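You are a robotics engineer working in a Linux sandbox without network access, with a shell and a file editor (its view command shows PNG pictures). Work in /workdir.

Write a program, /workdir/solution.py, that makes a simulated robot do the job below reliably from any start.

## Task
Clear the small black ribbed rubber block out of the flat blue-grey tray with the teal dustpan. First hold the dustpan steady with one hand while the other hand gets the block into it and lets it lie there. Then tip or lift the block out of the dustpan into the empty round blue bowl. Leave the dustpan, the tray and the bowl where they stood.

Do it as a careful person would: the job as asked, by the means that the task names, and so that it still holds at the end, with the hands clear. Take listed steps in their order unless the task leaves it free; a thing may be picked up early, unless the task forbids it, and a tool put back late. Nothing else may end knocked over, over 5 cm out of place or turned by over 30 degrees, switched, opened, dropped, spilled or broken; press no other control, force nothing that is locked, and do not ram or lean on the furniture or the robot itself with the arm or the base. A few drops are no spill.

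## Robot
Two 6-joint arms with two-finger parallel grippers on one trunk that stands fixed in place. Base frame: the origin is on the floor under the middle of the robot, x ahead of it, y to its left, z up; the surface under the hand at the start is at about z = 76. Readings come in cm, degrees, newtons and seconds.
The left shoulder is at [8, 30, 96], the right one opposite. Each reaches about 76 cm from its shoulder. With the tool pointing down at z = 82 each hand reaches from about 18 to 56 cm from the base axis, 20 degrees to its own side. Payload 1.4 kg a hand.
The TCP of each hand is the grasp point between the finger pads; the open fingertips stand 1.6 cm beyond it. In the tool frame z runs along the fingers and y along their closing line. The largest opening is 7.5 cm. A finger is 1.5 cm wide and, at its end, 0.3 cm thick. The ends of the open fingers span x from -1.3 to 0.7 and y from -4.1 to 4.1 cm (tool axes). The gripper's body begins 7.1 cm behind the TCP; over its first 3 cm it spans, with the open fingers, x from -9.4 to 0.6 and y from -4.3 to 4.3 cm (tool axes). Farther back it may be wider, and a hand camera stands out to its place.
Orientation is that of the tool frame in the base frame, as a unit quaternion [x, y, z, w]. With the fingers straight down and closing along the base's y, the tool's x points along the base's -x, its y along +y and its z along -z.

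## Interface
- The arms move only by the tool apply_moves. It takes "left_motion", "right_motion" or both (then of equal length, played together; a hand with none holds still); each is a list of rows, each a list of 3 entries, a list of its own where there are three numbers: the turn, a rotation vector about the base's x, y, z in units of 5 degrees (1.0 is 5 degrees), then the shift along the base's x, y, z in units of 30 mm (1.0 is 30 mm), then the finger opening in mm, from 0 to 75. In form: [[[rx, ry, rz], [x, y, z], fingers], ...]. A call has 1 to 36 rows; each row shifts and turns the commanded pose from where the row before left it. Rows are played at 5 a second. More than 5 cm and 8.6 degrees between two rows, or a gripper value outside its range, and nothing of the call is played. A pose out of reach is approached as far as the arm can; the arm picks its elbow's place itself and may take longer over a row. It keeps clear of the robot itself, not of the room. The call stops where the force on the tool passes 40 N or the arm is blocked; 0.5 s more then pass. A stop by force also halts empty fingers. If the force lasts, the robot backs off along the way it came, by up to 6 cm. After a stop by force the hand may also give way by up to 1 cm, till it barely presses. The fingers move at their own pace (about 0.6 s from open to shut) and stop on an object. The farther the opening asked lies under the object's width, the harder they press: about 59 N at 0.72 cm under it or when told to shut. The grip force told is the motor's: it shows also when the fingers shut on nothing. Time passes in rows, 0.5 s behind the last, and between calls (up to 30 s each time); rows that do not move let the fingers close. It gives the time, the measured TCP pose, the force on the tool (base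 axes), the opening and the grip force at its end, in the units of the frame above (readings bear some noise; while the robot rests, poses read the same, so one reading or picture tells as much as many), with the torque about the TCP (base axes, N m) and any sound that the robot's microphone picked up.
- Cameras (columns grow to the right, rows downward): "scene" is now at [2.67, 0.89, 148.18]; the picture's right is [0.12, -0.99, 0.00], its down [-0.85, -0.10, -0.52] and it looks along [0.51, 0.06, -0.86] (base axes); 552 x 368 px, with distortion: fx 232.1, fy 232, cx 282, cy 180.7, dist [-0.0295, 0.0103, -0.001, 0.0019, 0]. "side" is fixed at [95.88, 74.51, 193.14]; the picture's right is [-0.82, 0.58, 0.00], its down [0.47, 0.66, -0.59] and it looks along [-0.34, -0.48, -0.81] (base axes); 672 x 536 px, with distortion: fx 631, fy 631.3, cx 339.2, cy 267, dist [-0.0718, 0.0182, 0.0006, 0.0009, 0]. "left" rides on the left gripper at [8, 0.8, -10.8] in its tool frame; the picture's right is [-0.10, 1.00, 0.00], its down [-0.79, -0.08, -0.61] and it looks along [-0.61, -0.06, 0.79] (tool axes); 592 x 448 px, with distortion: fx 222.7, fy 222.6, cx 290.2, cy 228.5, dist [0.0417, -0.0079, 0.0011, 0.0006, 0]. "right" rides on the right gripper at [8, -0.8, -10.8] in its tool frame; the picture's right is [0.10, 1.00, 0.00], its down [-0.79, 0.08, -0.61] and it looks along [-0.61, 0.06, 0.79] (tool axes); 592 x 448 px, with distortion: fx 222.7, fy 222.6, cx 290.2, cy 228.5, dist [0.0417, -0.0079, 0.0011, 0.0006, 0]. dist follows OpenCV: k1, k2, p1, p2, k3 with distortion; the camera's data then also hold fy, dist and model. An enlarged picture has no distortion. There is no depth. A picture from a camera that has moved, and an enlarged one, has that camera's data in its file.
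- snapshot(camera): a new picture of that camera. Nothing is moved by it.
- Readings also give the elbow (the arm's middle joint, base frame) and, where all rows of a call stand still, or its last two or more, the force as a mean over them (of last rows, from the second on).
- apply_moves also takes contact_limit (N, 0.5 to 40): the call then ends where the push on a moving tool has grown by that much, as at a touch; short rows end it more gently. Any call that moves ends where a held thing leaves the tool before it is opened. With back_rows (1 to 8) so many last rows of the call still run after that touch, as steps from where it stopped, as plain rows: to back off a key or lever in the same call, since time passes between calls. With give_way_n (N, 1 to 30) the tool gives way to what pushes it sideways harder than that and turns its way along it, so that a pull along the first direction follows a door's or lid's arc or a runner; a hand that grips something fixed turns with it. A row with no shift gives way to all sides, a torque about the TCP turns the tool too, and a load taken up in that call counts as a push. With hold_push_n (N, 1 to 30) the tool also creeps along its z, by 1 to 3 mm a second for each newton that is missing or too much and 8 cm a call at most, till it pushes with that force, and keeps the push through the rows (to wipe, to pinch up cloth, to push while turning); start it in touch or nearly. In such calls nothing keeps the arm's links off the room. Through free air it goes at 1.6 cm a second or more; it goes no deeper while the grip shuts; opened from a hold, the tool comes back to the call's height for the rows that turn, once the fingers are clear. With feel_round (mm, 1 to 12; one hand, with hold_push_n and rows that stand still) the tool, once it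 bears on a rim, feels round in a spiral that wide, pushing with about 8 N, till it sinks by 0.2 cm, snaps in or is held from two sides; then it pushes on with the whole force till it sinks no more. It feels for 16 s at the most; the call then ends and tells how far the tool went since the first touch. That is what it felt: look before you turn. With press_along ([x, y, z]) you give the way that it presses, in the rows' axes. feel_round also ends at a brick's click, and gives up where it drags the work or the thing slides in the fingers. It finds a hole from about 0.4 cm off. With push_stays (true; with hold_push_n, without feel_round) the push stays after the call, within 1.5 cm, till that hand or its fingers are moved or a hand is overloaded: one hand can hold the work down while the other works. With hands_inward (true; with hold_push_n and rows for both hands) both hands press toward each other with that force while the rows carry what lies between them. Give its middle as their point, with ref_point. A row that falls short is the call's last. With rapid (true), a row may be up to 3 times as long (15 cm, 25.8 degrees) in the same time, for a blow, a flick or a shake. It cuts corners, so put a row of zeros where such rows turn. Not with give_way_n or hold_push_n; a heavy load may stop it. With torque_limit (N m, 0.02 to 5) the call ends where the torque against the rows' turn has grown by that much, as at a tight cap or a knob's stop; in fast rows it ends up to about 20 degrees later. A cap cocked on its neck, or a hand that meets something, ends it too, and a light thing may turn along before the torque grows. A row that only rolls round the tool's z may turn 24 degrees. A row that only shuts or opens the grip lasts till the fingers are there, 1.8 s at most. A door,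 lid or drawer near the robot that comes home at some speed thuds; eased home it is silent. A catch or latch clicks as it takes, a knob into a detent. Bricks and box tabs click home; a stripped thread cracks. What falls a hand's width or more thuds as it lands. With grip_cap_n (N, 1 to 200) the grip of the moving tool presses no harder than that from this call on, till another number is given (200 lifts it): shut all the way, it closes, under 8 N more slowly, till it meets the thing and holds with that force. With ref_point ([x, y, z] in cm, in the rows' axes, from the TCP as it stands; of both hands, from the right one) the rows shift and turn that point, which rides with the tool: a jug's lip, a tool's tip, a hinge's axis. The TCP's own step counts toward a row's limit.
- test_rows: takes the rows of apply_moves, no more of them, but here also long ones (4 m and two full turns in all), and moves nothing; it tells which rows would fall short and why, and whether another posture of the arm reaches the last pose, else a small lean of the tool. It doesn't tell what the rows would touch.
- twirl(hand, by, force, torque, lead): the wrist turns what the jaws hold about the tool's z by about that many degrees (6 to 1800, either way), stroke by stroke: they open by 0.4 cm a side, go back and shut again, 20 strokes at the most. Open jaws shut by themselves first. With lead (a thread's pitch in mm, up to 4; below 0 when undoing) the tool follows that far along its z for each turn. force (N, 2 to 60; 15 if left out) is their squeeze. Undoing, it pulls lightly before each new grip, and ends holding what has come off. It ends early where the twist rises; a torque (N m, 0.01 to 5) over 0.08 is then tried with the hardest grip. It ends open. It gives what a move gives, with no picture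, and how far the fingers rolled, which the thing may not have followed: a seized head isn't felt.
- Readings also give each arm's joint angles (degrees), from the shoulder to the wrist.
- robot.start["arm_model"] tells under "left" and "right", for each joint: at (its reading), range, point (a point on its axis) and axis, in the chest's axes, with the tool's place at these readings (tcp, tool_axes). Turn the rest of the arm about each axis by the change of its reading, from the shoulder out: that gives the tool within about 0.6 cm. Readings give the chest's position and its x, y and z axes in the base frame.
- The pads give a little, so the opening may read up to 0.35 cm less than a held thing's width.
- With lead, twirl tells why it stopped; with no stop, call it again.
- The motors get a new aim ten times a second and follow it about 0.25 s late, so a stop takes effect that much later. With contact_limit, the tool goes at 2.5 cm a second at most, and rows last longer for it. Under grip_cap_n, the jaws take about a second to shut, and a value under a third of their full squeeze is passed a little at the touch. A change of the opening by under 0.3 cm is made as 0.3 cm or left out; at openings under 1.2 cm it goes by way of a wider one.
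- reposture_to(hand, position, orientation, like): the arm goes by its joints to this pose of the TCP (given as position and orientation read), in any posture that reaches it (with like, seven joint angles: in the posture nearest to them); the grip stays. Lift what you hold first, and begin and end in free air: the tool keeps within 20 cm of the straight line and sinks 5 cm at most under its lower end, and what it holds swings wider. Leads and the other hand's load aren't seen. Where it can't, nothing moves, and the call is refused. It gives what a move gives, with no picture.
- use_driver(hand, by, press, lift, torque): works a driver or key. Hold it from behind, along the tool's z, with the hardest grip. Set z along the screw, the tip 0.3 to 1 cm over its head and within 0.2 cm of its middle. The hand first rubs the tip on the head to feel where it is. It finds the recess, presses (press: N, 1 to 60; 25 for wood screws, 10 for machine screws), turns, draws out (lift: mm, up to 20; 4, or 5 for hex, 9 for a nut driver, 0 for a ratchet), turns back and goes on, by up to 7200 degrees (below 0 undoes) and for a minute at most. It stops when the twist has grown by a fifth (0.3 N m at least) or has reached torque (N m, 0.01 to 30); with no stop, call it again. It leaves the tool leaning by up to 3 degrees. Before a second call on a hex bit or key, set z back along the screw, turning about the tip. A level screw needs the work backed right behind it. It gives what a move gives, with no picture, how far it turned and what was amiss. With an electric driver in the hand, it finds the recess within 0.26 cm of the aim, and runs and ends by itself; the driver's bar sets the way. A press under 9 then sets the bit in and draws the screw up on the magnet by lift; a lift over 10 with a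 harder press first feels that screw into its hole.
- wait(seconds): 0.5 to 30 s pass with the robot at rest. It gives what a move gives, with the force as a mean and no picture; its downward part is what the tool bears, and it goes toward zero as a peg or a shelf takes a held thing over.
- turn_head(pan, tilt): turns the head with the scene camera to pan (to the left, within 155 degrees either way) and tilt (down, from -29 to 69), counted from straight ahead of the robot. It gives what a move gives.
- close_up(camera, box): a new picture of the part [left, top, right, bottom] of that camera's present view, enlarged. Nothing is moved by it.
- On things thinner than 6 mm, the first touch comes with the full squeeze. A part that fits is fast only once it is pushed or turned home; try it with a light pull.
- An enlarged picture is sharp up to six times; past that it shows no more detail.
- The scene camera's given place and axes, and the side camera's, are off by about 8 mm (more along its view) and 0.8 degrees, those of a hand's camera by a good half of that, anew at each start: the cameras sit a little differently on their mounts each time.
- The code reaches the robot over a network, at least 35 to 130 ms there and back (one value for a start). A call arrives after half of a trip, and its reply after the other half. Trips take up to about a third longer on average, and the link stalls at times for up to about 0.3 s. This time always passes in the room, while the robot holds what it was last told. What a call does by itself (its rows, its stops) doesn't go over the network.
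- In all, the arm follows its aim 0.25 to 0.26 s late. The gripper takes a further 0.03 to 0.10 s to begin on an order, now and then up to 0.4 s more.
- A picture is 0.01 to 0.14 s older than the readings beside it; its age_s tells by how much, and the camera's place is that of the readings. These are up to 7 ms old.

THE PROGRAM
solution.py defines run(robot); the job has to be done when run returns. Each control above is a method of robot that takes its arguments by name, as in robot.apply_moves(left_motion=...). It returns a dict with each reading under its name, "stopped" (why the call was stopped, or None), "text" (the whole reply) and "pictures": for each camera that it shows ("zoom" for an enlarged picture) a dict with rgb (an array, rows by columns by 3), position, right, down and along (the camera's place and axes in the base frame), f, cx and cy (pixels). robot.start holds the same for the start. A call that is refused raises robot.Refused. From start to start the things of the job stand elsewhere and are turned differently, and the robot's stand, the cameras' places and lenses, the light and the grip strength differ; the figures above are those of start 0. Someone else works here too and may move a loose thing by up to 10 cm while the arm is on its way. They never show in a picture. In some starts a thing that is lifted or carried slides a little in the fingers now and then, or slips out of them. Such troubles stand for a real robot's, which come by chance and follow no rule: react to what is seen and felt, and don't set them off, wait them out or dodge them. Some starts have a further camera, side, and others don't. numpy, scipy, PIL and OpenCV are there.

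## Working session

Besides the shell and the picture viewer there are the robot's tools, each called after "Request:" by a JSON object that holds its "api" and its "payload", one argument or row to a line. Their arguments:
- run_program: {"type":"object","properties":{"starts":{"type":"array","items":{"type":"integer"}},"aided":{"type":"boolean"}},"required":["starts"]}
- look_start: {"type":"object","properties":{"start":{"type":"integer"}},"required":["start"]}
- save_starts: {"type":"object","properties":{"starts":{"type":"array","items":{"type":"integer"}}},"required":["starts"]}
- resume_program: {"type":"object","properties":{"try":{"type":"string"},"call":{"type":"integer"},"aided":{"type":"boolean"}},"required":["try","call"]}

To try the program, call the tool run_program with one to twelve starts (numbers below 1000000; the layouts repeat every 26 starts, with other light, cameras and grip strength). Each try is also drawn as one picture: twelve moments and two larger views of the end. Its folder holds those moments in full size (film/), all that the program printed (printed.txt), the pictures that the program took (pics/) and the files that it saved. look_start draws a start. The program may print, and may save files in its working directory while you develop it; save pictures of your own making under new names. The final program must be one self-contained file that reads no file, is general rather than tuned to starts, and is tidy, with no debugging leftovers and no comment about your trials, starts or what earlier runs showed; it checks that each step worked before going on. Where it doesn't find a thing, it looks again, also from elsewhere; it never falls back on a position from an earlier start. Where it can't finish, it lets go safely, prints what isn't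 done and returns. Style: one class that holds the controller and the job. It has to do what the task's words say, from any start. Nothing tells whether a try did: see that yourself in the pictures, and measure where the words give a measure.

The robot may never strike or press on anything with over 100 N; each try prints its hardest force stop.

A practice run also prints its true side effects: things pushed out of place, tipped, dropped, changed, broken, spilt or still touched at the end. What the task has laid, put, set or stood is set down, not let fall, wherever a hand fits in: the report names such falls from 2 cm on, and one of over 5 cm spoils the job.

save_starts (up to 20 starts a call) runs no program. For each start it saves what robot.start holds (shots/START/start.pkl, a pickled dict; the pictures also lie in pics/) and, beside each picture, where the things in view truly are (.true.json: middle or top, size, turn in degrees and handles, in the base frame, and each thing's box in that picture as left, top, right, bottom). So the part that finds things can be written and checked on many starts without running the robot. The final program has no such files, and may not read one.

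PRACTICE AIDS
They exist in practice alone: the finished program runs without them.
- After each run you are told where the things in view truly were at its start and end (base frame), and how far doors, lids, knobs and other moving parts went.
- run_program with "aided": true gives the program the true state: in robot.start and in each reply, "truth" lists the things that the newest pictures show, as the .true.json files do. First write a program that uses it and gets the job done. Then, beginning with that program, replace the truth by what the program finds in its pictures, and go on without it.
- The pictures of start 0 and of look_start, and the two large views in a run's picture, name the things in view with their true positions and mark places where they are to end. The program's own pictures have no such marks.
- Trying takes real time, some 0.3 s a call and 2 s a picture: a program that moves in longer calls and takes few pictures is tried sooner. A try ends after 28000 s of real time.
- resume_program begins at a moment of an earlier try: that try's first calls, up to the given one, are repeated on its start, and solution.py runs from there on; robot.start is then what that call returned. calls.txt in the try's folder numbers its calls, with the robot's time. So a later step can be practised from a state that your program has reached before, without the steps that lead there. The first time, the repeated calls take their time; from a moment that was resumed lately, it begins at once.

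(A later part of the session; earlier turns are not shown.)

```bash
cd /workdir; sed -n 296,520p dev/main.py
```

```text
        index, yaw, pitch, roll = (a.ravel() for a in np.meshgrid(np.arange(len(points)), yaws, pitches, rolls))
        point, rotation = np.asarray(points)[index], euler("ZXY", yaw, roll, pitch) @ DOWN
        poses = frame(point - rotation @ GRIP_POINT, rotation)
        joints, reached = self.reach(hand, poses, hover)
        stretch, twist = np.maximum(48 - joints[:, 1] + joints[:, 2], 0), joints[:, 5]
        cost = (roll / 22) ** 2 + (pitch / 28) ** 2 + (stretch / 12) ** 2 + (twist / 150) ** 2
        for camera in self.tried[hand]:
            cost += 2.0 * (np.linalg.norm(placed(poses, HAND_CAMERA) - camera, axis=1) < 4.0)
        order = np.flatnonzero(reached)
        order = order[np.argsort(cost[order])]
        return Grip(*(column[order] for column in (cost, poses, point, yaw, pitch, roll, twist)))

    def clearest(self, hand, grips, opening, obstacles, extra=0.0, limit=np.inf, fingers_may_touch=False):
        """The best of these grips once the room round the hand is counted in; None if none costs under the limit."""
        cost = grips.cost + extra
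        order = np.argsort(cost)
        best = None
        for first in range(0, min(len(order), 1200), 8):
            batch = order[first:first + 8]
            if cost[batch[0]] >= limit:
                break
            room = self.clearance(hand, grips.pose[batch], opening, obstacles, fingers_may_touch)
            total = np.where(room > 0.7, cost[batch] + np.maximum(3.2 - room, 0) ** 2, np.inf)
            k = np.argmin(total)
            if total[k] < limit:
                limit, best = total[k], Grip(total[k], *(column[batch[k]] for column in grips[1:]))
        return best

    def plan_hold(self, pan, pull):
        """A grip on the dustpan that allows this pull and leaves its floor free: by the handle, else by a wall."""
        handle = [HANDLE_ROOT + share * (HANDLE_END - HANDLE_ROOT) for share in (0.6, 0.35)]
        wall = [[x, y, FLOOR + 1.3] for x in (0.5, 3.5, 6.5, 9.0) for y in (-PAN_HALF_WIDTH, PAN_HALF_WIDTH)]
        moved = shifted(pan, pull)
        passing = {name: shifted(self.things[name], np.linspace(0, -pull, 5)) for name in ("bowl", "tray")}
        obstacles = self.obstacles(self.holder, {"pan": pan, **passing})
        for points, rolls, cost in ((handle, ROLLS[2:-2], 0.0), (wall, [0.0], 6.0)):
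            grips = self.reachable_grips(self.holder, placed(pan, points), yaw_of(pan) + np.array([0, 180]),
                                         np.arange(-45.0, 46, 5), rolls)
            pulled = shifted(grips.pose, pull)
            reached = self.reach(self.holder, pulled, HOVER)[1]
            middles, radii = self.body(self.holder, pulled, 2.0)
            room = (np.linalg.norm(middles[..., :2] - placed(moved, PAN_FLOOR_MIDDLE)[:2], axis=-1) - radii).min(axis=-1)
            extra = np.where(reached, cost + (np.maximum(14 - room, 0) / 3.5) ** 2, np.inf)
            grip = self.clearest(self.holder, grips, PAN_OPENING, obstacles, extra, fingers_may_touch=True)
            if grip:
                return grip
        return None

    def possible_pulls(self, pan):
        """Shifts of the dustpan, aside and toward the robot, that keep it on the bench and off the tray and the bowl."""
        lip = np.linspace([PAN_LIP, -PAN_HALF_WIDTH, 0], [PAN_LIP, PAN_HALF_WIDTH, 0], 25)
        outline = placed(pan, np.vstack([self.edges["pan"], lip]))
        others = [placed(self.things[name], self.edges[name]) for name in ("tray", "bowl")]
        bench_front = min(points[points[:, 2] < TABLE + 2.5, 0].min() for points in others)
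        longest = max(placed(pan, PAN_FLOOR_MIDDLE)[0] - 7.0 - bench_front, 0.0)
        pulls = grid(np.linspace(0, -longest, min(int(longest / 3) + 1, 4)), [-3.0, 0.0, 2.0, 4.0, 6.0], [0.0])
        ways = np.linspace(0, pulls, 5)[:, :, None]
        free = np.ones(len(pulls), bool)
        for points in others:
            gaps = cKDTree(points).query(outline + ways)[0].min(axis=-1)
            free &= gaps.min(axis=0) > np.minimum(gaps[0], 3.5) - 0.3
        return pulls[free]

    def plan_pan(self):
        """How to hold the dustpan, how far to draw it near, and where the block is to lie for both hands."""
        pan, options = self.things["pan"], []
        for pull in self.possible_pulls(pan):
            hold = self.plan_hold(pan, pull)
            if hold is None:
                continue
            moved = shifted(pan, pull)
            scenes = (self.obstacles(self.picker, {"pan": moved}, shifted(hold.pose, pull)),
                      self.obstacles(self.holder, {"pan": moved}, self.parking(self.picker)))
            effort = 0.5 * hold.cost + (1.2 + 0.08 * np.linalg.norm(pull) if pull.any() else 0.0)
            for spot in grid([3.0, 4.5, 6.0], [-5.0, -2.5, 0.0, 2.5, 5.0], [BLOCK_MIDDLE[2]]):
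                grips = [self.reachable_grips(hand, [placed(moved, spot)], np.arange(0, 360, 20), PITCHES[1::2], ROLLS[::2])
                         for hand in (self.picker, self.holder)]
                for yaw in range(0, 180, 20):
                    lays, takes = (Grip(*(column[g.yaw % 180 == yaw] for column in g)) for g in grips)
                    takes = takes._replace(cost=takes.cost + self.taking_cost(takes))
                    if len(lays.cost) and len(takes.cost):
                        bound = effort + lays.cost.min() + takes.cost.min()
                        options.append((bound, effort, lays, takes, scenes, (hold, pull, spot, yaw)))
        best_cost, best = np.inf, None
        for bound, effort, lays, takes, scenes, plan in sorted(options, key=lambda option: option[0]):
            if bound >= best_cost:
                break
            spare = best_cost - effort
            lay = self.clearest(self.picker, lays, RELEASE_OPENING, scenes[0], limit=spare - takes.cost.min())
            take = lay and self.clearest(self.holder, takes, BLOCK_OPENING, scenes[1], limit=spare - lay.cost)
            if take:
                best_cost, best = effort + lay.cost + take.cost, plan
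        if best is None:
            raise Unfinished("the dustpan stands where the hands can't both work on it")
        return best

    @staticmethod
    def taking_cost(grips):
        """A lean across the block keeps one open finger off the floor, so it costs more at taking than at laying."""
        return (grips.roll / 14) ** 2

    def plan_lay(self, hand, target, pitch, roll=0.0, twist=0.0):
        """The best way to lay the block, taken at these angles, at one of the target's points and yaws; or None."""
        points = placed(self.things[target.name], target.points)
        grips = self.reachable_grips(hand, points, target.yaws, pitch + np.arange(-10, 11, 5), ROLLS, target.hover)
        extra = (((grips.pitch - pitch) / 12) ** 2 + ((grips.roll - roll) / 30) ** 2 + ((grips.twist - twist) / 150) ** 2
                 + (np.linalg.norm(grips.point - points[0], axis=1) / 4) ** 2)
        return self.clearest(hand, grips, RELEASE_OPENING, self.obstacles(hand), extra)

    def plan_take(self, hand, target):
        """The grip on the block, and the opening for it, that serves best for laying it at the target."""
        block = self.things["block"]
        lays = [self.plan_lay(hand, target, pitch) for pitch in PITCHES[1::2]]
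        cost, twist = np.transpose([(lay.cost, lay.twist) if lay else (50.0, 0.0) for lay in lays])
        grips = self.reachable_grips(hand, placed(block, BLOCK_MIDDLE + grid([0, -1.2, 1.2], [0], [0])),
                                     yaw_of(block) + np.array([0, 180]))
        extra = (np.interp(grips.pitch, PITCHES[1::2], cost)
                 + ((np.interp(grips.pitch, PITCHES[1::2], twist) - grips.twist) / 150) ** 2
                 + self.taking_cost(grips) + np.linalg.norm(grips.point[:, :2] - block[:2, 3], axis=1))
        obstacles = self.obstacles(hand)
        options = []
        for opening, cost in ((BLOCK_OPENING, 0.0), (RELEASE_OPENING + 0.2, 1.5)):
            grip = self.clearest(hand, grips, opening, obstacles, extra + cost)
            if grip:
                options.append((grip, opening))
        if not options:
            raise Unfinished("the block lies where the hand can't take it")
        return min(options, key=lambda option: option[0].cost)

    @staticmethod
    def parking(hand):
        return frame([28.0, 40.0 * SIDE[hand], TABLE + 20], DOWN)

    # ------------------------------------------------------------------ motion

    def pose(self, hand):
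        return frame(self.state[f"{hand}_position"], Rotation.from_quat(self.state[f"{hand}_orientation"]).as_matrix())

    def width(self, hand):
        return self.state[f"{hand}_width"]

    def play(self, hand, path, **options):
        """Lead a hand's aim through these poses, one row each; tell whether it went all the way."""
        path = np.concatenate([[self.aim[hand]], path])
        turns = Rotation.from_matrix(path[1:, :3, :3] @ np.swapaxes(path[:-1, :3, :3], 1, 2)).as_rotvec(degrees=True)
        rows = [[(turn / 5).tolist(), (shift / 3).tolist(), float(np.clip(10 * self.opening[hand], 0, 75))]
                for turn, shift in zip(turns, np.diff(path[:, :3, 3], axis=0))]
        for first in range(0, len(rows), 36):
            reply = self.robot.apply_moves(**{f"{hand}_motion": rows[first:first + 36]}, **options)
            self.state.update(reply)
            if reply["stopped"] or "out of reach" in reply["text"]:
                self.aim[hand] = self.pose(hand)
                return False
        self.aim[hand] = path[-1]
        return True

    def glide(self, hand, goal, step=2.0):
        """Lead the aim straight to a pose."""
        start = self.aim[hand]
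        shift = goal[:3, 3] - start[:3, 3]
        turn = Rotation.from_matrix(goal[:3, :3] @ start[:3, :3].T).as_rotvec(degrees=True)
        count = int(max(np.linalg.norm(shift) / step, np.linalg.norm(turn) / 5)) + 1
        share = np.arange(1, count + 1)[:, None] / count
        rotations = Rotation.from_rotvec(share * turn, degrees=True).as_matrix() @ start[:3, :3]
        return self.play(hand, frame(start[:3, 3] + share * shift, rotations))

    def steer(self, hand, goal, step=2.0, tries=3):
        """Bring the tool itself, which trails its aim, straight to a pose."""
        for attempt in range(tries):
            error = goal[:3, 3] - self.pose(hand)[:3, 3]
            if attempt and np.linalg.norm(error) < 0.3:
                break
            if not self.glide(hand, frame(self.aim[hand][:3, 3] + error, goal[:3, :3]), step):
                return False
        return True

    def travel(self, hand, goal):
        """Go to a pose by way of the joints, arching over whatever stands in the way."""
        obstacles = self.obstacles(hand)
        start, end = self.joints(hand, np.array([self.aim[hand], goal]))[0]
        share = np.linspace(0, 1, 41)[:, None]
        arch = np.minimum(1, 1.6 * np.sin(np.pi * share)) * [0, 1, 1, -1, 0, 0]

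        def lack_of_room(lift):
            poses = self.tool_at(hand, start + share * (end - start) + lift * arch)
            room = self.clearance(hand, poses, self.opening[hand], obstacles)
            room = np.minimum(room, obstacles.query(placed(poses, GRIP_POINT))[0] - 2.0)
            return (np.maximum(3.5 - room, 0) ** 2).sum() + 0.2 * lift

        joints = start + share * (end - start) + min((0, 2, 4, 7, 10, 14), key=lack_of_room) * arch
        poses = self.tool_at(hand, joints)
        turns = Rotation.from_matrix(poses[1:, :3, :3] @ np.swapaxes(poses[:-1, :3, :3], 1, 2)).magnitude()
        rows = np.maximum(np.linalg.norm(np.diff(poses[:, :3, 3], axis=0), axis=1) / 2.6, np.degrees(turns) / 6.5)
        rows = np.r_[0, np.cumsum(rows + 1e-6)]
        marks = np.linspace(0, rows[-1], int(rows[-1]) + 2)[1:]
        joints = np.stack([np.interp(marks, rows, column) for column in joints.T], axis=1)
        return self.play(hand, np.concatenate([self.tool_at(hand, joints[:-1]), [goal]]))

    def touch_down(self, hand, goal):
        """Lower the tool until it rests lightly on the floor that is expected under the block at the goal."""
        floor = placed(goal, GRIP_POINT)[2] - BLOCK_SIZE[2] / 2
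        lowest = placed(goal, np.vstack(self.hand_parts(self.width(hand))))[:, 2].min()
        goal = shifted(goal, [0, 0, max(floor - lowest, 0.0)])
        if not self.steer(hand, shifted(goal, [0, 0, 2.5]), tries=1):
            return False
        stalls = 0
        for _ in range(14):
            before = self.pose(hand)[:3, 3]
            error = (goal[:3, 3] - before) * [1, 1, 0]
            sideways = np.clip(0.7 * error, -0.6, 0.6) * (not stalls and np.linalg.norm(error) > 0.3)
            if not self.glide(hand, shifted(self.aim[hand], sideways + [0, 0, -0.6])):
                return False
            height = self.pose(hand)[2, 3]
            lag = height - self.aim[hand][2, 3]
            stalls = stalls + 1 if before[2] - height < 0.2 else 0
            if stalls >= 2 and lag > 1.6:
                self.glide(hand, shifted(self.aim[hand], [0, 0, lag - 0.9]))
                return height < goal[2, 3] + 2.5
        return False

    def fingers(self, hand, opening, **options):
        self.opening[hand] = opening
        self.play(hand, [self.aim[hand]] * 3, **options)
        return self.width(hand)
```

```bash
cd /workdir; sed -n 520,705p dev/main.py
```

```text
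    def withdraw(self, hand, distance=HOVER):
        """Lift off the floor, then draw back along the fingers."""
        pose = self.pose(hand)
        return self.play(hand, np.concatenate([shifted(pose, grid([0], [0], [0.3, 1.2])),
                                               [backed(shifted(pose, [0, 0, 1.0]), d)
                                                for d in np.linspace(0, distance - 0.5, int(distance / 2) + 1)[1:]]]))

    def park(self, hand):
        for _ in range(2):
            if apart(self.aim[hand], self.parking(hand)) < 1.0 or self.travel(hand, self.parking(hand)):
                return
        raise Unfinished(f"the {hand} arm is blocked")

    # ------------------------------------------------------------------ sight

    @staticmethod
    def project(view, points):
        """Pixels and depths of points."""
        local = (points - view["position"]) @ np.array([view["right"], view["down"], view["along"]]).T
        depth = local[..., 2]
        return local[..., :2] / np.maximum(depth, 0.1)[..., None] * view["f"] + [view["cx"], view["cy"]], depth

    @staticmethod
    def ground(view, pixels, height):
        """Where the rays through pixels meet a level plane."""
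        u, v = np.moveaxis((np.asarray(pixels, float) - [view["cx"], view["cy"]]) / view["f"], -1, 0)
        rays = u[..., None] * view["right"] + v[..., None] * view["down"] + view["along"]
        return view["position"] + rays * ((height - view["position"][2]) / np.minimum(rays[..., 2:], -1e-3))

    def draw(self, view, parts, pose, scale=1.0):
        """The silhouette of convex parts at a pose."""
        canvas = np.zeros([int(n * scale) for n in view["rgb"].shape[:2]], np.uint8)
        for part in parts:
            pixels, depth = self.project(view, placed(pose, part))
            pixels = (pixels[depth > 1.0] + 0.5) * scale - 0.5
            if len(pixels) > 2:
                cv2.fillConvexPoly(canvas, cv2.convexHull(np.int32(pixels * 16)), 1, cv2.LINE_8, 4)
        return canvas.astype(np.float32)

    @staticmethod
    def colours(rgb):
        """The logs of green over red, of blue over green, and of green."""
        red, green, blue = cv2.split(np.log(cv2.GaussianBlur(rgb.astype(np.float32), (0, 0), 1.0) + 4))
        return green - red, blue - green, green

    def table_colour(self, view):
        """The bench top's colour in a camera, against which all other colours are judged."""
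        pixels, depth = self.project(view, grid(np.linspace(42, 78, 40), np.linspace(-50, 50, 80), [TABLE]))
        seen = (depth > 1) & np.all((pixels >= 0) & (pixels < view["rgb"].shape[1::-1]), axis=1)
        u, v = pixels[seen].astype(int).T
        samples = np.stack([channel[v, u] for channel in self.colours(view["rgb"])], axis=1)
        samples = samples[samples[:, 2] > np.percentile(samples[:, 2], 90) - 0.6]
        coolness = samples[:, 0] + samples[:, 1]
        return np.median(samples[coolness < np.percentile(coolness, 10) + 0.2, :2], axis=0)

    def look(self, camera):
        """A new picture, ready for finding things: of the bench for the head, else the hand's whole view."""
        if camera in SIDE:
            return self.prepare(camera, self.robot.snapshot(camera=camera)["pictures"][camera])
        if self.scene_box is None:
            self.robot.turn_head(pan=0, tilt=55)
            picture = self.robot.snapshot(camera=camera)["pictures"][camera]
            pixels = self.project(picture, grid([34, 86], [-54, 54], [TABLE]))[0]
            self.scene_box = np.clip([pixels.min(axis=0), pixels.max(axis=0)], 0, picture["rgb"].shape[1::-1])
        box = [int(edge) for edge in self.scene_box.ravel()]
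        return self.prepare(camera, self.robot.close_up(camera=camera, box=box)["pictures"]["zoom"])

    def prepare(self, camera, picture):
        """Undo a picture's distortion, and add what the robot leaves open in it and each thing's colour mask."""
        view = dict(picture, camera=camera)
        if "dist" in picture:
            lens, plain = (np.array([[view["f"], 0, view["cx"]], [0, fy, view["cy"]], [0, 0, 1]])
                           for fy in (view["fy"], view["f"]))
            maps = cv2.initUndistortRectifyMap(lens, np.array(view["dist"]), None, plain,
                                               view["rgb"].shape[1::-1], cv2.CV_32FC1)
            view["rgb"] = cv2.remap(view["rgb"], *maps, cv2.INTER_LINEAR, borderMode=cv2.BORDER_REPLICATE)
        hidden = np.zeros(view["rgb"].shape[:2], np.float32)
        for hand in SIDE:
            hidden += self.draw(view, self.hand_parts(self.width(hand)), self.pose(hand))
            if hand != camera:
                middles, radii = self.body(hand, self.pose(hand), self.width(hand))
                for pixel, depth, radius in zip(*self.project(view, middles), radii):
                    if 0 < radius < depth:
                        cv2.circle(hidden, np.int32(pixel).tolist(), int(view["f"] * (radius + 1) / depth), 1, -1)
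        view["open"] = cv2.dilate(hidden, cv2.getStructuringElement(cv2.MORPH_ELLIPSE, (17, 17))) == 0

        cyan, blue, light = self.colours(view["rgb"])
        cyan, blue = cyan - self.table_colours[camera][0], blue - self.table_colours[camera][1]
        kernel = np.ones((int(view["f"] * 5.0 / max(view["position"][2] - TABLE, 14)) | 1,) * 2, np.uint8)
        dark = cv2.morphologyEx(light, cv2.MORPH_BLACKHAT, kernel)
        dull = cv2.morphologyEx(np.clip(cyan, 0.15, 0.55), cv2.MORPH_BLACKHAT, kernel)
        view["black"] = dark + 1.6 * dull
        view["tinted"] = (cyan > 0.14) & (cyan - blue > -0.02)
        neutral = (cyan < 0.36) & (blue > 0.07) & (blue < 0.3)
        view["masks"] = {"pan": [(cyan > 0.27) & (cyan - blue > 0.24) & (blue > -0.08)],
                         "bowl": [(cyan > 0.25) & (cyan - blue < 0.24) & (blue > 0.22)],
                         "tray": [(cyan + blue > 0.27) & (cyan > 0.07) & (cyan < 0.27) & (dark < 0.9)],
                         "block": [(view["black"] > level) & neutral for level in (0.4, 0.55, 0.75, 1.0)]}
        return view

    def fit(self, view, name, starts, mask):
        """The pose at which a thing's silhouette covers its colour best, and how well (0 to 1).

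        In a hand's camera it is also fitted in height and lean: that takes up the
        difference between the hand's true pose and its reading.
        """
        parts = self.silhouettes[name]
        mask = mask & view["open"]
        free = view["camera"] in SIDE
        pivot = self.pose(view["camera"])[:3, 3] if free else np.zeros(3)

        def shrunk(scale):
            return [cv2.resize(image.astype(np.float32), [int(n * scale) for n in mask.shape[::-1]],
                               interpolation=cv2.INTER_AREA) for image in (mask, view["open"])]

        def moved(change):
            lean = euler("XY", *change[3:5])
            return frame(pivot - lean @ pivot, lean) @ frame(start[:3, 3] + change[:3], euler("Z", change[5]) @ start[:3, :3])

        def misfit(change):
            return cv2.GaussianBlur(self.draw(view, parts, moved(change), scale) * visible - seen, (0, 0), blur).ravel()

        seen, visible = shrunk(0.5)
        start = min(starts, key=lambda pose: np.abs(self.draw(view, parts, pose, 0.5) * visible - seen).sum())
        size = np.sqrt(mask.sum() + 1)
        used = [0, 1] + ([2, 3, 4] if free else []) + ([] if name == "bowl" else [5])
        steps = np.diag([0.25, 0.25, 0.25, 1.0, 1.0, 1.2])[used]
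        spread = np.array([30, 30, 0.5, 2.5, 2.5, 90])[used]
        change = np.zeros(6)
        for scale, blur, stride in ((0.5, size / 30, 2.5), (1.0, 1.5, 0.8)):
            seen, visible = shrunk(scale)
            prior = (scale * max(size / 20, 2) / spread) ** 2
            for _ in range(8):
                slopes = np.array([(misfit(change + step) - misfit(change - step)) / (2 * step.sum())
                                   for step in stride * steps], float)
                update = np.linalg.solve(slopes @ slopes.T + np.diag(prior), slopes @ misfit(change) + prior * change[used])
                change[used] -= update
                if np.all(np.abs(update) < 0.15 * stride * steps.sum(axis=1)):
                    break
        drawn = (self.draw(view, parts, moved(change)) > 0) & view["open"]
        near = cv2.dilate(drawn.astype(np.uint8), np.ones((int(size / 3) + 3,) * 2, np.uint8)) > 0
        return moved(change), (drawn & mask).sum() / max((drawn | mask & near).sum(), 1)

    def patches(self, view, name):
        """The patches of a thing's colour that have about its size: a first guess at its pose, and the mask."""
        height = TABLE + (BOWL_HEIGHTS[-1] if name == "bowl" else 1.4)
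        for mask in view["masks"][name]:
            mask = (mask & view["open"]).astype(np.uint8)
            for operation in (cv2.MORPH_CLOSE, cv2.MORPH_OPEN):
                mask = cv2.morphologyEx(mask, operation, np.ones((3, 3), np.uint8))
            for contour in cv2.findContours(mask, cv2.RETR_EXTERNAL, cv2.CHAIN_APPROX_SIMPLE)[0]:
                outline = self.ground(view, contour[:, 0], height)[:, :2].astype(np.float32)
                (x, y), sides, angle = cv2.minAreaRect(outline)
                if name == "block":
                    cut_off = contour.min() == 0 or np.any(contour.max(axis=0) + 1 == mask.shape[::-1])
                    likely = 3.5 < max(sides) < 11 and 1.2 < min(sides) < 5.5 and not cut_off
                else:
                    likely = 170 < cv2.contourArea(outline) < 1100
                if likely and 28 < x < 85 and abs(y) < 58:
                    patch = cv2.drawContours(np.zeros_like(mask), [contour], 0, 1, -1) > 0
                    yield standing(x, y, angle + 90 * (sides[1] > sides[0])), patch

    def outline_match(self, view, places):
        """For blocks at rows of x, y and yaw, how much of the outline the picture shows as a sharp edge (0 to 1)."""
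        middle = np.c_[places[:, :2], np.full(len(places), TABLE + BLOCK_MIDDLE[2])]
        ray = middle - view["position"]
        distance = np.linalg.norm(ray, axis=1, keepdims=True)
        along = euler("Z", places[:, 2])[..., 0]
        across = np.cross(along, ray / distance)
        slant = np.linalg.norm(across, axis=1, keepdims=True)
        length = BLOCK_SIZE[0] / 2 + 0.45 * np.sqrt(1 - slant ** 2) / slant
        margin = np.maximum(2.0 * distance / view["f"], 0.2)
        outline = np.vstack([grid(np.linspace(-0.8, 0.8, 11), [-1, 1]), grid([-1, 1], np.linspace(-0.5, 0.5, 5))])
        black, seen = [], 1.0
        for out in (-margin, margin):
            axes = np.stack([along * (length + out / slant), across / slant * (BLOCK_SIZE[1] / 2 + out)], axis=1)
            pixels = self.project(view, middle[:, None] + outline @ axes)[0].astype(np.float32)
            black.append(cv2.remap(view["black"], pixels, None, cv2.INTER_LINEAR))
            seen = seen * cv2.remap(view["open"].astype(np.uint8), pixels, None, cv2.INTER_NEAREST)
        return (np.tanh((black[0] - black[1]) / 0.4) * seen).mean(axis=1)

    def fit_block(self, view, guess):
        """The block's pose near a guess, going by its outline, which tells it from its shadow; and how well it fits."""
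        place = np.r_[guess[:2, 3], yaw_of(guess)]
        for step in (0.3, 0.08):
```

```bash
cd /workdir; sed -n '/plan_lay G(c3.8/,$p' runs/015_start17/log.txt | cut -c1-230
```

```text
plan_lay G(c3.8 [46.2, 27.4, 77.5] y330 p-30 r0)
    #73 t100.0 l n17 d[-11.0, 36.7, 3.5]  -> [40.3, 30.83, 89.22] off[0.3, -0.1, -0.1] F[3.9, 0.1, 0.4] w1.86/52.9 
  TRUE block [40.1, 30.9, 87.8] -32.0 8 [86.5, 89.0]
    #74 picture left
      fit bowl ([50.1, 24.9, 76.3]@[41, 2, -1] 0.91)
refind(left bowl [49.0, 25.7, 76.0]@[41, 0, 0]) = [50.1, 24.9, 76.3]@[41, 2, -1] [0.1s]
    #75 t101.1 l n2 d[2.3, -1.1, -2.3]  -> [41.89, 30.03, 87.39] off[-0.4, 0.2, 0.4] F[-5.8, 0.8, 1.4] w1.86/52.7 
  TRUE block [41.7, 30.2, 86.0] -31.0 9 [84.7, 87.2]
    #76 picture left
      fit bowl ([49.7, 24.7, 76.5]@[41, 3, -1] 0.91)
refind(left bowl [50.1, 24.9, 76.3]@[41, 2, -1]) = [49.7, 24.7, 76.5]@[41, 3, -1] [0.1s]
    #77 t102.5 l n3 d[2.5, -1.9, -4.5]  -> [44.4, 28.09, 82.9] off[-0.4, 0.2, 0.4] F[-6.7, 0.8, 1.6] w1.82/52.9 
  TRUE block [44.2, 28.2, 81.6] -31.0 10 [80.2, 83.0]
  TRUE bowl [53.3, 23.0, 84.5] -176.0 37 [70.3, 98.8]
    #78 t103.4 l n2 d[2.1, -1.4, -1.5]  -> [46.67, 26.56, 81.37] off[-0.2, -0.0, 0.3] F[-7.0, 1.4, 2.2] w1.82/52.7 
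    #79 t104.2 l n1 d[0.0, 0.0, -0.6]  -> [46.95, 26.55, 81.0] off[0.1, -0.0, 0.6] F[-1.7, 1.2, 2.8] w1.82/52.8 
    #80 t105.0 l n1 d[-0.3, 0.1, -0.6]  -> [46.87, 26.6, 80.56] off[0.3, -0.1, 0.7] F[2.8, 0.2, 0.9] w1.82/53.3 
    #81 t105.7 l n1 d[-0.3, 0.1, -0.6]  -> [46.63, 26.76, 79.91] off[0.4, -0.0, 0.7] F[0.0, 0.0, 3.1] w1.82/53.0 
    #82 t106.5 l n1 d[0.0, 0.0, -0.6]  -> [46.45, 26.75, 79.24] off[0.2, -0.0, 0.6] F[-1.4, -0.7, 2.7] w1.82/53.1 
    #83 t107.2 l n1 d[0.0, 0.0, -0.6]  -> [46.7, 26.66, 78.99] off[0.4, -0.1, 1.0] F[-1.8, 0.8, 4.2] w1.82/52.9 
    #84 t108.0 l n1 d[0.0, 0.0, -0.6]  -> [47.1, 26.68, 78.9] off[0.8, -0.1, 1.5] F[-1.7, -0.1, 5.5] w1.82/53.4 
    #85 t108.7 l n1 d[0.0, 0.0, -0.6]  -> [47.7, 26.61, 78.78] off[1.4, -0.2, 1.9] F[-1.5, 0.7, 6.2] w1.82/53.0 
    #86 t109.5 l n1 d[0.0, 0.0, 1.0]  -> [47.74, 26.61, 78.85] off[1.5, -0.2, 1.0] F[0.6, 0.1, 1.4] w1.82/53.2 
touch_down(left [46.5, 26.7, 78.5]@[152, 30, -177]) = True [0.0s]
    #87 t110.8 l n3 d[0.0, 0.0, 0.0]  -> [47.01, 26.66, 78.59] off[0.7, -0.1, 0.7] F[-1.5, -1.1, 2.2] w3.19/0.1 
    #88 t113.0 l n8 d[-4.8, 3.5, 12.3]  -> [41.53, 30.36, 89.85] off[0.0, 0.1, -0.4] F[-1.9, 0.0, -1.9] w3.19/0.1 
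  TRUE block [46.7, 27.2, 79.8] -45.0 68 [76.4, 83.1]
  TRUE bowl [53.4, 22.0, 80.6] 171.0 0 [76.0, 85.3]
    #89 picture left
      fit bowl ([52.7, 21.9, 76.3]@[41, 2, 0] 0.98)
refind(left block [47.0, 26.4, 76.0]@[-30, 0, 0]) = None [0.1s]
lay_block(left (bowl . . 13.00)) = False [0.4s]
    #90 t115.3 l n8 d[-13.5, 9.7, 5.8]  -> [28.03, 39.81, 95.95] off[0.0, -0.2, -0.0] F[0.9, 0.4, -0.2] w3.19/0.1 
    #91 picture scene
  things {'pan': '[46.0, -2.1, 76.0]@[1, 0, 0]', 'bowl': '[51.7, 22.7, 76.0]@[90, 0, 0]', 'block': '[47.0, 29.3, 76.0]@[62, 0, 0]'}
survey(left (pan bowl block)) = None [0.1s]
    #92 picture scene
  things {'pan': '[46.0, -2.1, 76.0]@[0, 0, 0]', 'bowl': '[51.7, 22.7, 76.0]@[120, 0, 0]', 'tray': '[49.1, -26.8, 76.0]@[180, 0, 0]'}
survey(left (pan bowl tray)) = None [0.1s]
```

View /workdir/runs/015_start17/film.png

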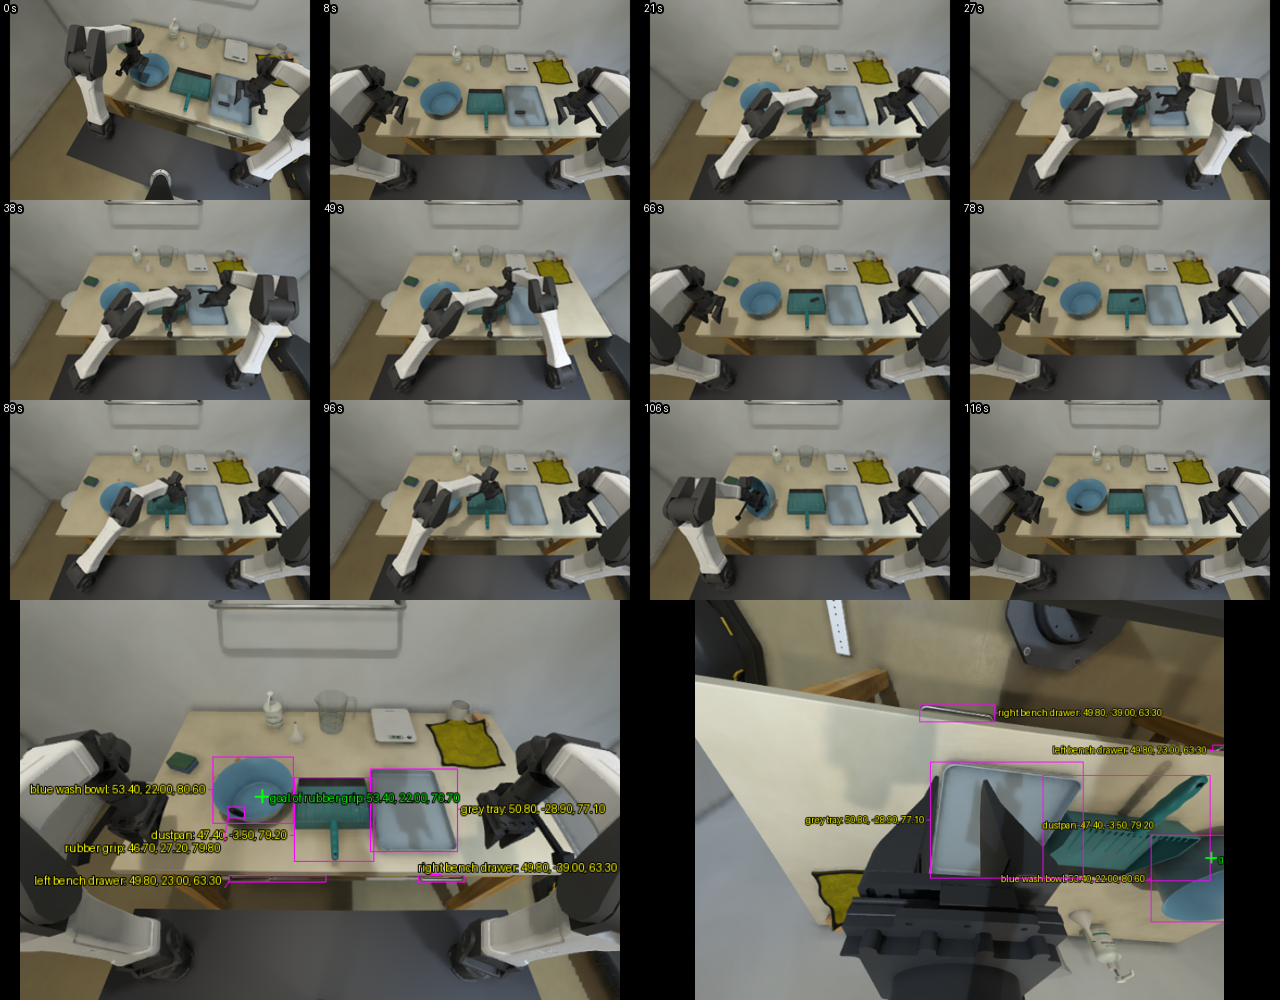

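```bash
cd /workdir; grep -n "TRUE bowl" runs/015_start17/log.txt; cat dev/vt.py; ls runs/015_start17/pics runs/015_start17/film; cat runs/015_start17/calls.txt | sed -n 70,92p | cut -c1-200
```

```text
3:  TRUE bowl [50.6, 25.0, 80.6] 177.0 0 [76.0, 85.3]
136:  TRUE bowl [53.3, 23.0, 84.5] -176.0 37 [70.3, 98.8]
150:  TRUE bowl [53.4, 22.0, 80.6] 171.0 0 [76.0, 85.3]
import sys,pickle,os
sys.path.insert(0,'/workdir/dev')
from main import *
class R: pass
_start={}
def load(path):
    d=pickle.load(open(path,'rb')); run=os.path.dirname(path); s=int(run.split('start')[-1])
    r=R(); r.start=dict(d['state']); r.start['arm_model']=d['arm_model']
    import json
    from PIL import Image
    pics={}
    for c in ('scene','left','right'):
        m=json.load(open(f'{run}/pics/000_{c}.json')); p={k:(np.array(v) if isinstance(v,list) else v) for k,v in m.items()}
        p['rgb']=np.array(Image.open(f'{run}/pics/000_{c}.png').convert('RGB')); pics[c]=p
    r.start['pictures']=pics
    j=DustpanJob(r); j.things=d.get('things',{})
    v=j.prepare(d['args']['camera'],d['pic'])
    return j,v,d
def overlay(j,v,name,pose=None):
    im=v['rgb'].copy(); 
    def edge(m,c):
        cs=cv2.findContours(m.astype(np.uint8),cv2.RETR_LIST,cv2.CHAIN_APPROX_NONE)[0]; cv2.drawContours(im,cs,-1,c,1)
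    edge(v['open'],(255,255,0)); edge(v['masks'][name][len(v['masks'][name])//2-(name=='block')]&v['open'],(255,0,0))
    if pose is not None: edge(j.draw(v,j.silhouettes[name],pose)>0,(0,255,0))
    return im
if __name__=='__main__':
    name=sys.argv[1]; ims=[]
    for p in sys.argv[2:]:
        j,v,d=load(p); pose=j.find(v,name)
        print(p,None if pose is None else (pose[:3,3].round(1),round(yaw_of(pose))), d['truth'].get(name,{}).get('centre'))
        ims.append(cv2.resize(overlay(j,v,name,pose),(592,448)))
    while len(ims)%2: ims.append(ims[0]*0)
    cv2.imwrite('/tmp/o.png',np.vstack([np.hstack(ims[i:i+2]) for i in range(0,len(ims),2)])[...,::-1])
runs/015_start17/film:
00_0s.png
01_8s.png
02_21s.png
03_27s.png
04_38s.png
05_49s.png
06_66s.png
07_78s.png
08_89s.png
09_96s.png
10_106s.png
11_116s.png

runs/015_start17/pics:
000_left.json
000_left.png
000_right.json
000_right.png
000_scene.json
000_scene.png
000_side.json
000_side.png
007_scene.json
007_scene.png
008_zoom.json
008_zoom.png
011_left.json
011_left.png
013_left.json
013_left.png
018_left.json
018_left.png
019_zoom.json
019_zoom.png
022_right.json
022_right.png
024_right.json
024_right.png
039_right.json
039_right.png
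041_right.json
041_right.png
056_right.json
056_right.png
063_zoom.json
063_zoom.png
066_left.json
066_left.png
069_zoom.json
069_zoom.png
072_left.json
072_left.png
074_left.json
074_left.png
089_left.json
089_left.png
092_left.json
092_left.png
107_left.json
107_left.png
109_zoom.json
109_zoom.png
110_zoom.json
110_zoom.png
70 92.4 s apply_moves
71 94.1 s apply_moves
72 95.9 s apply_moves
73 100.0 s apply_moves
74 100.1 s snapshot
75 101.1 s apply_moves
76 101.2 s snapshot
77 102.5 s apply_moves
78 103.4 s apply_moves
79 104.2 s apply_moves
80 105.0 s apply_moves
81 105.7 s apply_moves
82 106.5 s apply_moves
83 107.2 s apply_moves
84 108.0 s apply_moves
85 108.7 s apply_moves
86 109.5 s apply_moves
87 110.8 s apply_moves
88 113.0 s apply_moves
89 113.1 s snapshot
90 115.3 s apply_moves
91 115.4 s close_up
92 115.5 s close_up
```

```bash
cd /workdir; for d in runs/01[2-5]_*; do echo "== $d"; grep -n "TRUE bowl" $d/log.txt | cut -c1-100; done
```

```text
== runs/012_start0
3:  TRUE bowl [57.6, 27.7, 80.6] 148.0 0 [76.0, 85.3]
122:  TRUE bowl [58.1, 27.7, 80.6] 148.0 0 [76.0, 85.3]
== runs/012_start24
3:  TRUE bowl [52.3, 30.9, 80.6] -79.0 0 [76.0, 85.3]
== runs/012_start3
3:  TRUE bowl [53.4, 23.6, 80.6] -95.0 0 [76.0, 85.3]
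114:  TRUE bowl [59.7, 24.1, 80.6] -96.0 0 [76.0, 85.3]
== runs/012_start8
3:  TRUE bowl [56.5, 27.8, 80.6] 33.0 0 [76.0, 85.3]
116:  TRUE bowl [56.8, 27.8, 80.6] 33.0 0 [76.0, 85.3]
== runs/013_start11
3:  TRUE bowl [52.7, 28.7, 80.6] 8.0 0 [76.0, 85.3]
147:  TRUE bowl [53.1, 28.7, 80.6] 8.0 0 [76.0, 85.3]
150:  TRUE bowl [53.7, 28.6, 80.6] 8.0 0 [76.0, 85.3]
153:  TRUE bowl [54.2, 28.6, 80.6] 8.0 0 [76.0, 85.3]
159:  TRUE bowl [53.9, 28.4, 80.6] 9.0 0 [76.0, 85.3]
== runs/013_start14
3:  TRUE bowl [62.2, 26.2, 80.6] 81.0 0 [76.0, 85.3]
148:  TRUE bowl [62.5, 26.2, 80.6] 81.0 0 [76.0, 85.3]
== runs/013_start17
3:  TRUE bowl [50.6, 25.0, 80.6] 177.0 0 [76.0, 85.3]
15:  TRUE bowl [56.5, 20.2, 80.6] 177.0 0 [76.0, 85.3]
== runs/013_start6
3:  TRUE bowl [51.4, 26.0, 80.6] 108.0 0 [76.0, 85.3]
144:  TRUE bowl [51.7, 25.9, 80.6] 107.0 0 [76.0, 85.3]
== runs/014_start1
3:  TRUE bowl [54.3, 26.8, 80.6] 71.0 0 [76.0, 85.3]
221:  TRUE bowl [55.4, 26.7, 80.6] 71.0 0 [76.0, 85.3]
== runs/014_start12
3:  TRUE bowl [50.7, 26.9, 80.6] -98.0 0 [76.0, 85.3]
245:  TRUE bowl [51.0, 26.9, 80.6] -98.0 0 [76.0, 85.3]
== runs/014_start13
3:  TRUE bowl [49.5, 35.8, 80.6] -92.0 0 [76.0, 85.3]
== runs/014_start17
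3:  TRUE bowl [50.6, 25.0, 80.6] 177.0 0 [76.0, 85.3]
== runs/014_start21
3:  TRUE bowl [49.9, 26.3, 80.6] -5.0 0 [76.0, 85.3]
48:  TRUE bowl [47.2, 29.3, 80.6] -27.0 0 [76.0, 85.3]
106:  TRUE bowl [47.4, 30.6, 80.6] -28.0 0 [76.0, 85.3]
== runs/014_start25
3:  TRUE bowl [64.5, 23.4, 80.6] 91.0 0 [76.0, 85.3]
== runs/015_start10
3:  TRUE bowl [52.3, 26.7, 80.6] -20.0 0 [76.0, 85.3]
== runs/015_start12
3:  TRUE bowl [50.7, 26.9, 80.6] -98.0 0 [76.0, 85.3]
== runs/015_start17
3:  TRUE bowl [50.6, 25.0, 80.6] 177.0 0 [76.0, 85.3]
136:  TRUE bowl [53.3, 23.0, 84.5] -176.0 37 [70.3, 98.8]
150:  TRUE bowl [53.4, 22.0, 80.6] 171.0 0 [76.0, 85.3]
== runs/015_start21
3:  TRUE bowl [49.9, 26.3, 80.6] -5.0 0 [76.0, 85.3]
== runs/015_start4
3:  TRUE bowl [56.8, 26.7, 80.6] -163.0 0 [76.0, 85.3]
== runs/015_start5
3:  TRUE bowl [50.6, 29.8, 80.6] -4.0 0 [76.0, 85.3]
96:  TRUE bowl [55.7, 28.2, 80.6] -4.0 0 [76.0, 85.3]
155:  TRUE bowl [56.7, 28.1, 80.6] -4.0 0 [76.0, 85.3]
== runs/015_start7
3:  TRUE bowl [53.0, 26.6, 80.6] 171.0 0 [76.0, 85.3]
113:  TRUE bowl [46.7, 27.5, 80.6] 172.0 0 [76.0, 85.3]
== runs/015_start9
3:  TRUE bowl [49.0, 23.9, 80.6] 54.0 0 [76.0, 85.3]
126:  TRUE bowl [48.9, 23.8, 80.6] 50.0 0 [76.0, 85.3]
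142:  TRUE bowl [49.3, 23.7, 80.6] 50.0 0 [76.0, 85.3]
```

```bash
cd /workdir; sed -n 105,165p runs/015_start9/log.txt | cut -c1-200; cat dev/q.sh; sh dev/q.sh runs/015_*
```

```text
    #61 t83.2 l n1 d[0.0, 0.0, -0.6]  -> [51.34, -8.69, 80.13] off[0.3, -0.1, 1.0] F[2.7, -1.2, 2.7] w4.62/0.0 
    #62 t84.0 l n1 d[0.0, 0.0, -0.6]  -> [51.41, -8.73, 79.64] off[0.3, -0.1, 1.1] F[-2.3, 1.6, 2.0] w4.62/0.0 
    #63 t84.7 l n1 d[0.0, 0.0, -0.6]  -> [51.6, -8.95, 79.67] off[0.5, -0.4, 1.7] F[1.6, -0.6, 3.0] w4.62/0.0 
    #64 t85.5 l n1 d[0.0, 0.0, -0.6]  -> [51.73, -9.09, 79.64] off[0.7, -0.5, 2.3] F[2.9, -1.0, 4.3] w4.62/0.1 
    #65 t86.2 l n1 d[0.0, 0.0, 1.4]  -> [51.73, -9.07, 79.75] off[0.7, -0.5, 1.0] F[1.2, -0.7, 2.0] w4.62/0.1 
touch_down(left [51.2, -8.5, 78.7]@[96, 29, 166]) = True [0.0s]
    #66 t87.6 l n3 d[0.0, 0.0, 0.0] {'grip_cap_n': 200} -> [51.53, -8.84, 79.69] off[0.5, -0.3, 1.0] F[2.7, -1.0, 1.9] w1.84/52.7 
    #67 t89.4 l n6 d[-1.8, 3.2, 8.2]  -> [49.31, -5.59, 86.28] off[0.0, -0.2, -0.7] F[8.9, -8.0, -0.7] w1.8/51.6 
plan_lay G(c2.9 [45.6, 24.6, 77.5] y315 p-25 r0)
    #68 t93.1 l n15 d[-8.0, 34.3, 2.9]  -> [41.55, 28.85, 89.72] off[0.3, -0.1, -0.2] F[5.1, -1.0, 0.8] w1.8/52.3 
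  TRUE block [40.4, 29.9, 87.9] -48.0 4 [86.9, 89.0]
    #69 picture left
      fit bowl ([50.4, 23.5, 77.0]@[25, -1, -3] 0.92)
refind(left bowl [47.8, 22.3, 76.0]@[25, 0, 0]) = [50.4, 23.5, 77.0]@[25, -1, -3] [0.1s]
    #70 t94.2 l n2 d[2.7, 0.8, -2.1]  -> [43.57, 29.66, 87.87] off[-0.4, -0.1, 0.1] F[-2.6, -0.7, 2.4] w1.8/52.3 
  TRUE block [42.4, 30.6, 86.0] -47.0 1 [85.1, 86.8]
    #71 picture left
      fit bowl ([50.4, 23.5, 77.1]@[25, -2, -4] 0.92)
refind(left bowl [50.4, 23.5, 77.0]@[25, -1, -3]) = [50.4, 23.5, 77.1]@[25, -2, -4] [0.1s]
    #72 t95.5 l n3 d[2.4, -1.6, -4.6]  -> [46.39, 28.05, 83.56] off[0.0, -0.1, 0.4] F[-5.5, -0.9, 1.3] w1.8/51.7 
  TRUE block [45.3, 29.0, 81.7] -47.0 3 [80.8, 82.7]
  TRUE bowl [48.9, 23.8, 80.6] 50.0 0 [76.0, 85.3]
    #73 t96.5 l n2 d[1.3, -1.7, -1.8]  -> [47.44, 26.27, 81.61] off[-0.2, -0.1, 0.3] F[-5.7, 1.4, 0.5] w1.8/51.9 
  TRUE block [46.4, 27.5, 79.8] -47.0 3 [78.8, 80.8]
    #74 t97.2 l n1 d[0.0, 0.0, -0.6]  -> [47.85, 26.29, 81.36] off[0.2, -0.1, 0.6] F[-3.7, 1.6, 2.2] w1.8/51.5 
  TRUE block [46.8, 27.5, 79.5] -47.0 3 [78.6, 80.5]
    #75 t98.0 l n1 d[0.0, 0.0, -0.6]  -> [47.86, 26.29, 80.75] off[0.2, -0.1, 0.6] F[1.2, 0.7, 2.3] w1.8/52.1 
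  TRUE block [46.9, 27.5, 78.9] -47.0 3 [78.0, 79.9]
    #76 t98.7 l n1 d[0.0, 0.0, -0.6]  -> [47.92, 26.29, 80.11] off[0.3, -0.1, 0.6] F[1.2, 1.1, 1.9] w1.8/51.9 
  TRUE block [46.9, 27.5, 78.3] -47.0 3 [77.3, 79.3]
    #77 t99.5 l n1 d[0.0, 0.0, -0.6]  -> [47.89, 26.33, 79.56] off[0.3, -0.1, 0.6] F[-0.2, 0.4, 1.4] w1.8/52.3 
  TRUE block [46.9, 27.5, 77.7] -47.0 3 [76.8, 78.7]
    #78 t100.3 l n1 d[0.0, 0.0, -0.6]  -> [47.92, 26.34, 79.16] off[0.3, -0.1, 0.8] F[-0.8, 0.4, 4.2] w1.8/51.7 
  TRUE block [46.9, 27.5, 77.3] -47.0 3 [76.4, 78.3]
    #79 t101.0 l n1 d[0.0, 0.0, -0.6]  -> [48.06, 26.28, 79.1] off[0.4, -0.1, 1.3] F[-1.7, 0.7, 5.9] w1.8/51.5 
    #80 t101.8 l n1 d[0.0, 0.0, -0.6]  -> [48.33, 26.23, 79.06] off[0.7, -0.2, 1.9] F[-2.8, 1.1, 9.3] w1.8/51.8 
  TRUE block [47.4, 27.4, 77.3] -47.0 2 [76.4, 78.2]
  TRUE bowl [49.3, 23.7, 80.6] 50.0 0 [76.0, 85.3]
    #81 t102.5 l n1 d[0.0, 0.0, 1.0]  -> [48.36, 26.24, 79.18] off[0.7, -0.2, 1.0] F[-1.0, -0.1, 2.7] w1.8/51.9 
touch_down(left [47.7, 26.3, 78.9]@[135, 29, 180]) = True [0.0s]
    #82 t103.9 l n3 d[0.0, 0.0, 0.0]  -> [48.35, 26.24, 79.16] off[0.7, -0.2, 1.0] F[-0.7, 0.7, 1.9] w3.2/0.1 
  TRUE block [47.4, 27.4, 77.2] -47.0 0 [76.4, 78.0]
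    #83 t106.1 l n8 d[-4.0, 4.2, 12.7]  -> [43.39, 30.45, 90.3] off[-0.3, -0.2, -0.6] F[0.8, -1.1, -3.3] w3.2/0.1 
    #84 picture left
      fit bowl ([50.8, 23.3, 77.2]@[25, -1, -3] 0.97)
refind(left block [48.1, 25.9, 76.0]@[-45, 0, 0]) = [50.7, 24.9, 77.1]@[-45, 0, 0] [0.1s]
lay_block(left (bowl . . 13.00)) = True [0.5s]
    #85 t108.6 l n9 d[-15.7, 9.4, 5.1]  -> [28.05, 39.83, 95.68] off[0.1, -0.2, -0.3] F[-2.1, -1.9, -2.3] w3.2/0.1 
    #86 picture scene
  things {'pan': '[44.6, -3.4, 76.0]@[-1, 0, 0]', 'bowl': '[48.1, 22.1, 76.0]@[14, 0, 0]', 'tray': '[53.7, -35.9, 76.0]@[0, 0, 0]'}
survey(left (pan bowl tray)) = None [0.1s]
    #87 t112.9 l n18 d[2.8, -41.9, -6.6]  -> [30.54, -1.65, 89.62] off[-0.2, 0.3, 0.2] F[-5.2, 7.5, -1.1] w5.51/0.1 
    #88 picture left
      fit pan ([46.1, -3.2, 76.3]@[3, -1, -3] 0.98)
refind(left pan [44.6, -3.4, 76.0]@[-1, 0, 0]) = [46.1, -3.2, 76.3]@[3, -1, -3] [0.1s]
    #89 t114.2 l n3 d[2.1, -1.0, -3.6]  -> [32.79, -3.0, 86.2] off[-0.0, -0.1, 0.5] F[-0.2, 0.4, 2.2] w5.51/0.1 
    #90 picture left
      fit pan ([46.1, -2.9, 76.5]@[3, -1, -4] 0.99)
refind(left pan [46.1, -3.2, 76.3]@[3, -1, -3]) = [46.1, -2.9, 76.5]@[3, -1, -4] [0.1s]
    #91 t115.5 l n3 d[0.7, -0.0, -4.4]  -> [33.74, -3.24, 81.98] off[0.2, -0.3, 0.7] F[-0.2, -0.6, 1.9] w5.51/0.1 
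    #92 t116.3 l n1 d[-0.3, 0.2, -0.2]  -> [33.46, -2.95, 81.5] off[0.3, -0.2, 0.4] F[0.7, 0.0, 1.2] w5.51/0.0 
#!/bin/sh
# only what is unusual in runs
for d in "$@"; do echo "== $d"; grep "^plan_pan" $d/log.txt | cut -c1-110; grep "= False\|= None" $d/log.txt | grep -v "^survey" | sed 's/, 76.0\]/]/g; s/, 0, 0\]/]/g' | cut -c1-110 | uniq -c | head -12; grep "STOP\|NOTE" $d/log.txt | sed 's/ off\[.*\] F/ F/' | cut -c1-250 | head; cat $d/printed.txt; done
== runs/015_start10
plan_pan() = (G(c5.0 [44.4, -2.8, 80.8] y-0 p-10 r-4) [-10.9, 4.0, 0.0] [3.0, -5.0, 1.3] 20) [3.8s]
== runs/015_start12
plan_pan() = (G(c3.4 [43.8, -9.4, 80.8] y0 p-15 r-12) [-8.7, 2.0, 0.0] [6.0, 2.5, 1.3] 100) [5.3s]
plan_pan() = (G(c2.7 [48.2, -7.0, 80.8] y-1 p-20 r-12) [-11.6, 6.0, 0.0] [3.0, 0.0, 1.3] 20) [2.4s]
      1 grip_pan(G(c3.4 [43.8, -9.4, 80.8] y0 p-15 r-12)) = False [0.3s]
== runs/015_start17
plan_pan() = (G(c3.0 [33.7, -1.6, 80.8] y-0 p-10 r8) [0.0, 0.0, 0.0] [6.0, -5.0, 1.3] 120) [2.8s]
      1 refind(left block [47.0, 26.4]@[-30]) = None [0.1s]
      1 lay_block(left (bowl . . 13.00)) = False [0.4s]
== runs/015_start21
plan_pan() = (G(c5.7 [46.1, -8.8, 80.8] y-0 p-10 r-24) [-13.3, 6.0, 0.0] [3.0, -2.5, 1.3] 20) [3.9s]
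== runs/015_start4
plan_pan() = (G(c1.7 [39.0, -1.8, 80.8] y0 p-30 r0) [0.0, 0.0, 0.0] [3.0, -2.5, 1.3] 20) [4.8s]
== runs/015_start5
plan_pan() = (G(c3.2 [40.2, -2.3, 80.8] y0 p-10 r4) [-7.0, 2.0, 0.0] [6.0, -5.0, 1.3] 120) [7.9s]
      1 lay_block(left (bowl . . 13.00)) = False [0.3s]
== runs/015_start7
plan_pan() = (G(c2.3 [42.2, -2.7, 80.8] y-1 p-15 r4) [-7.4, 4.0, 0.0] [3.0, -5.0, 1.3] 20) [6.0s]
      1 lay_block(left (bowl . . 13.00)) = False [0.2s]
== runs/015_start9
plan_pan() = (G(c5.0 [42.7, -9.6, 80.5] y-0 p-20 r-8) [-7.1, 6.0, 0.0] [6.0, -5.0, 1.3] 100) [7.6s]
```

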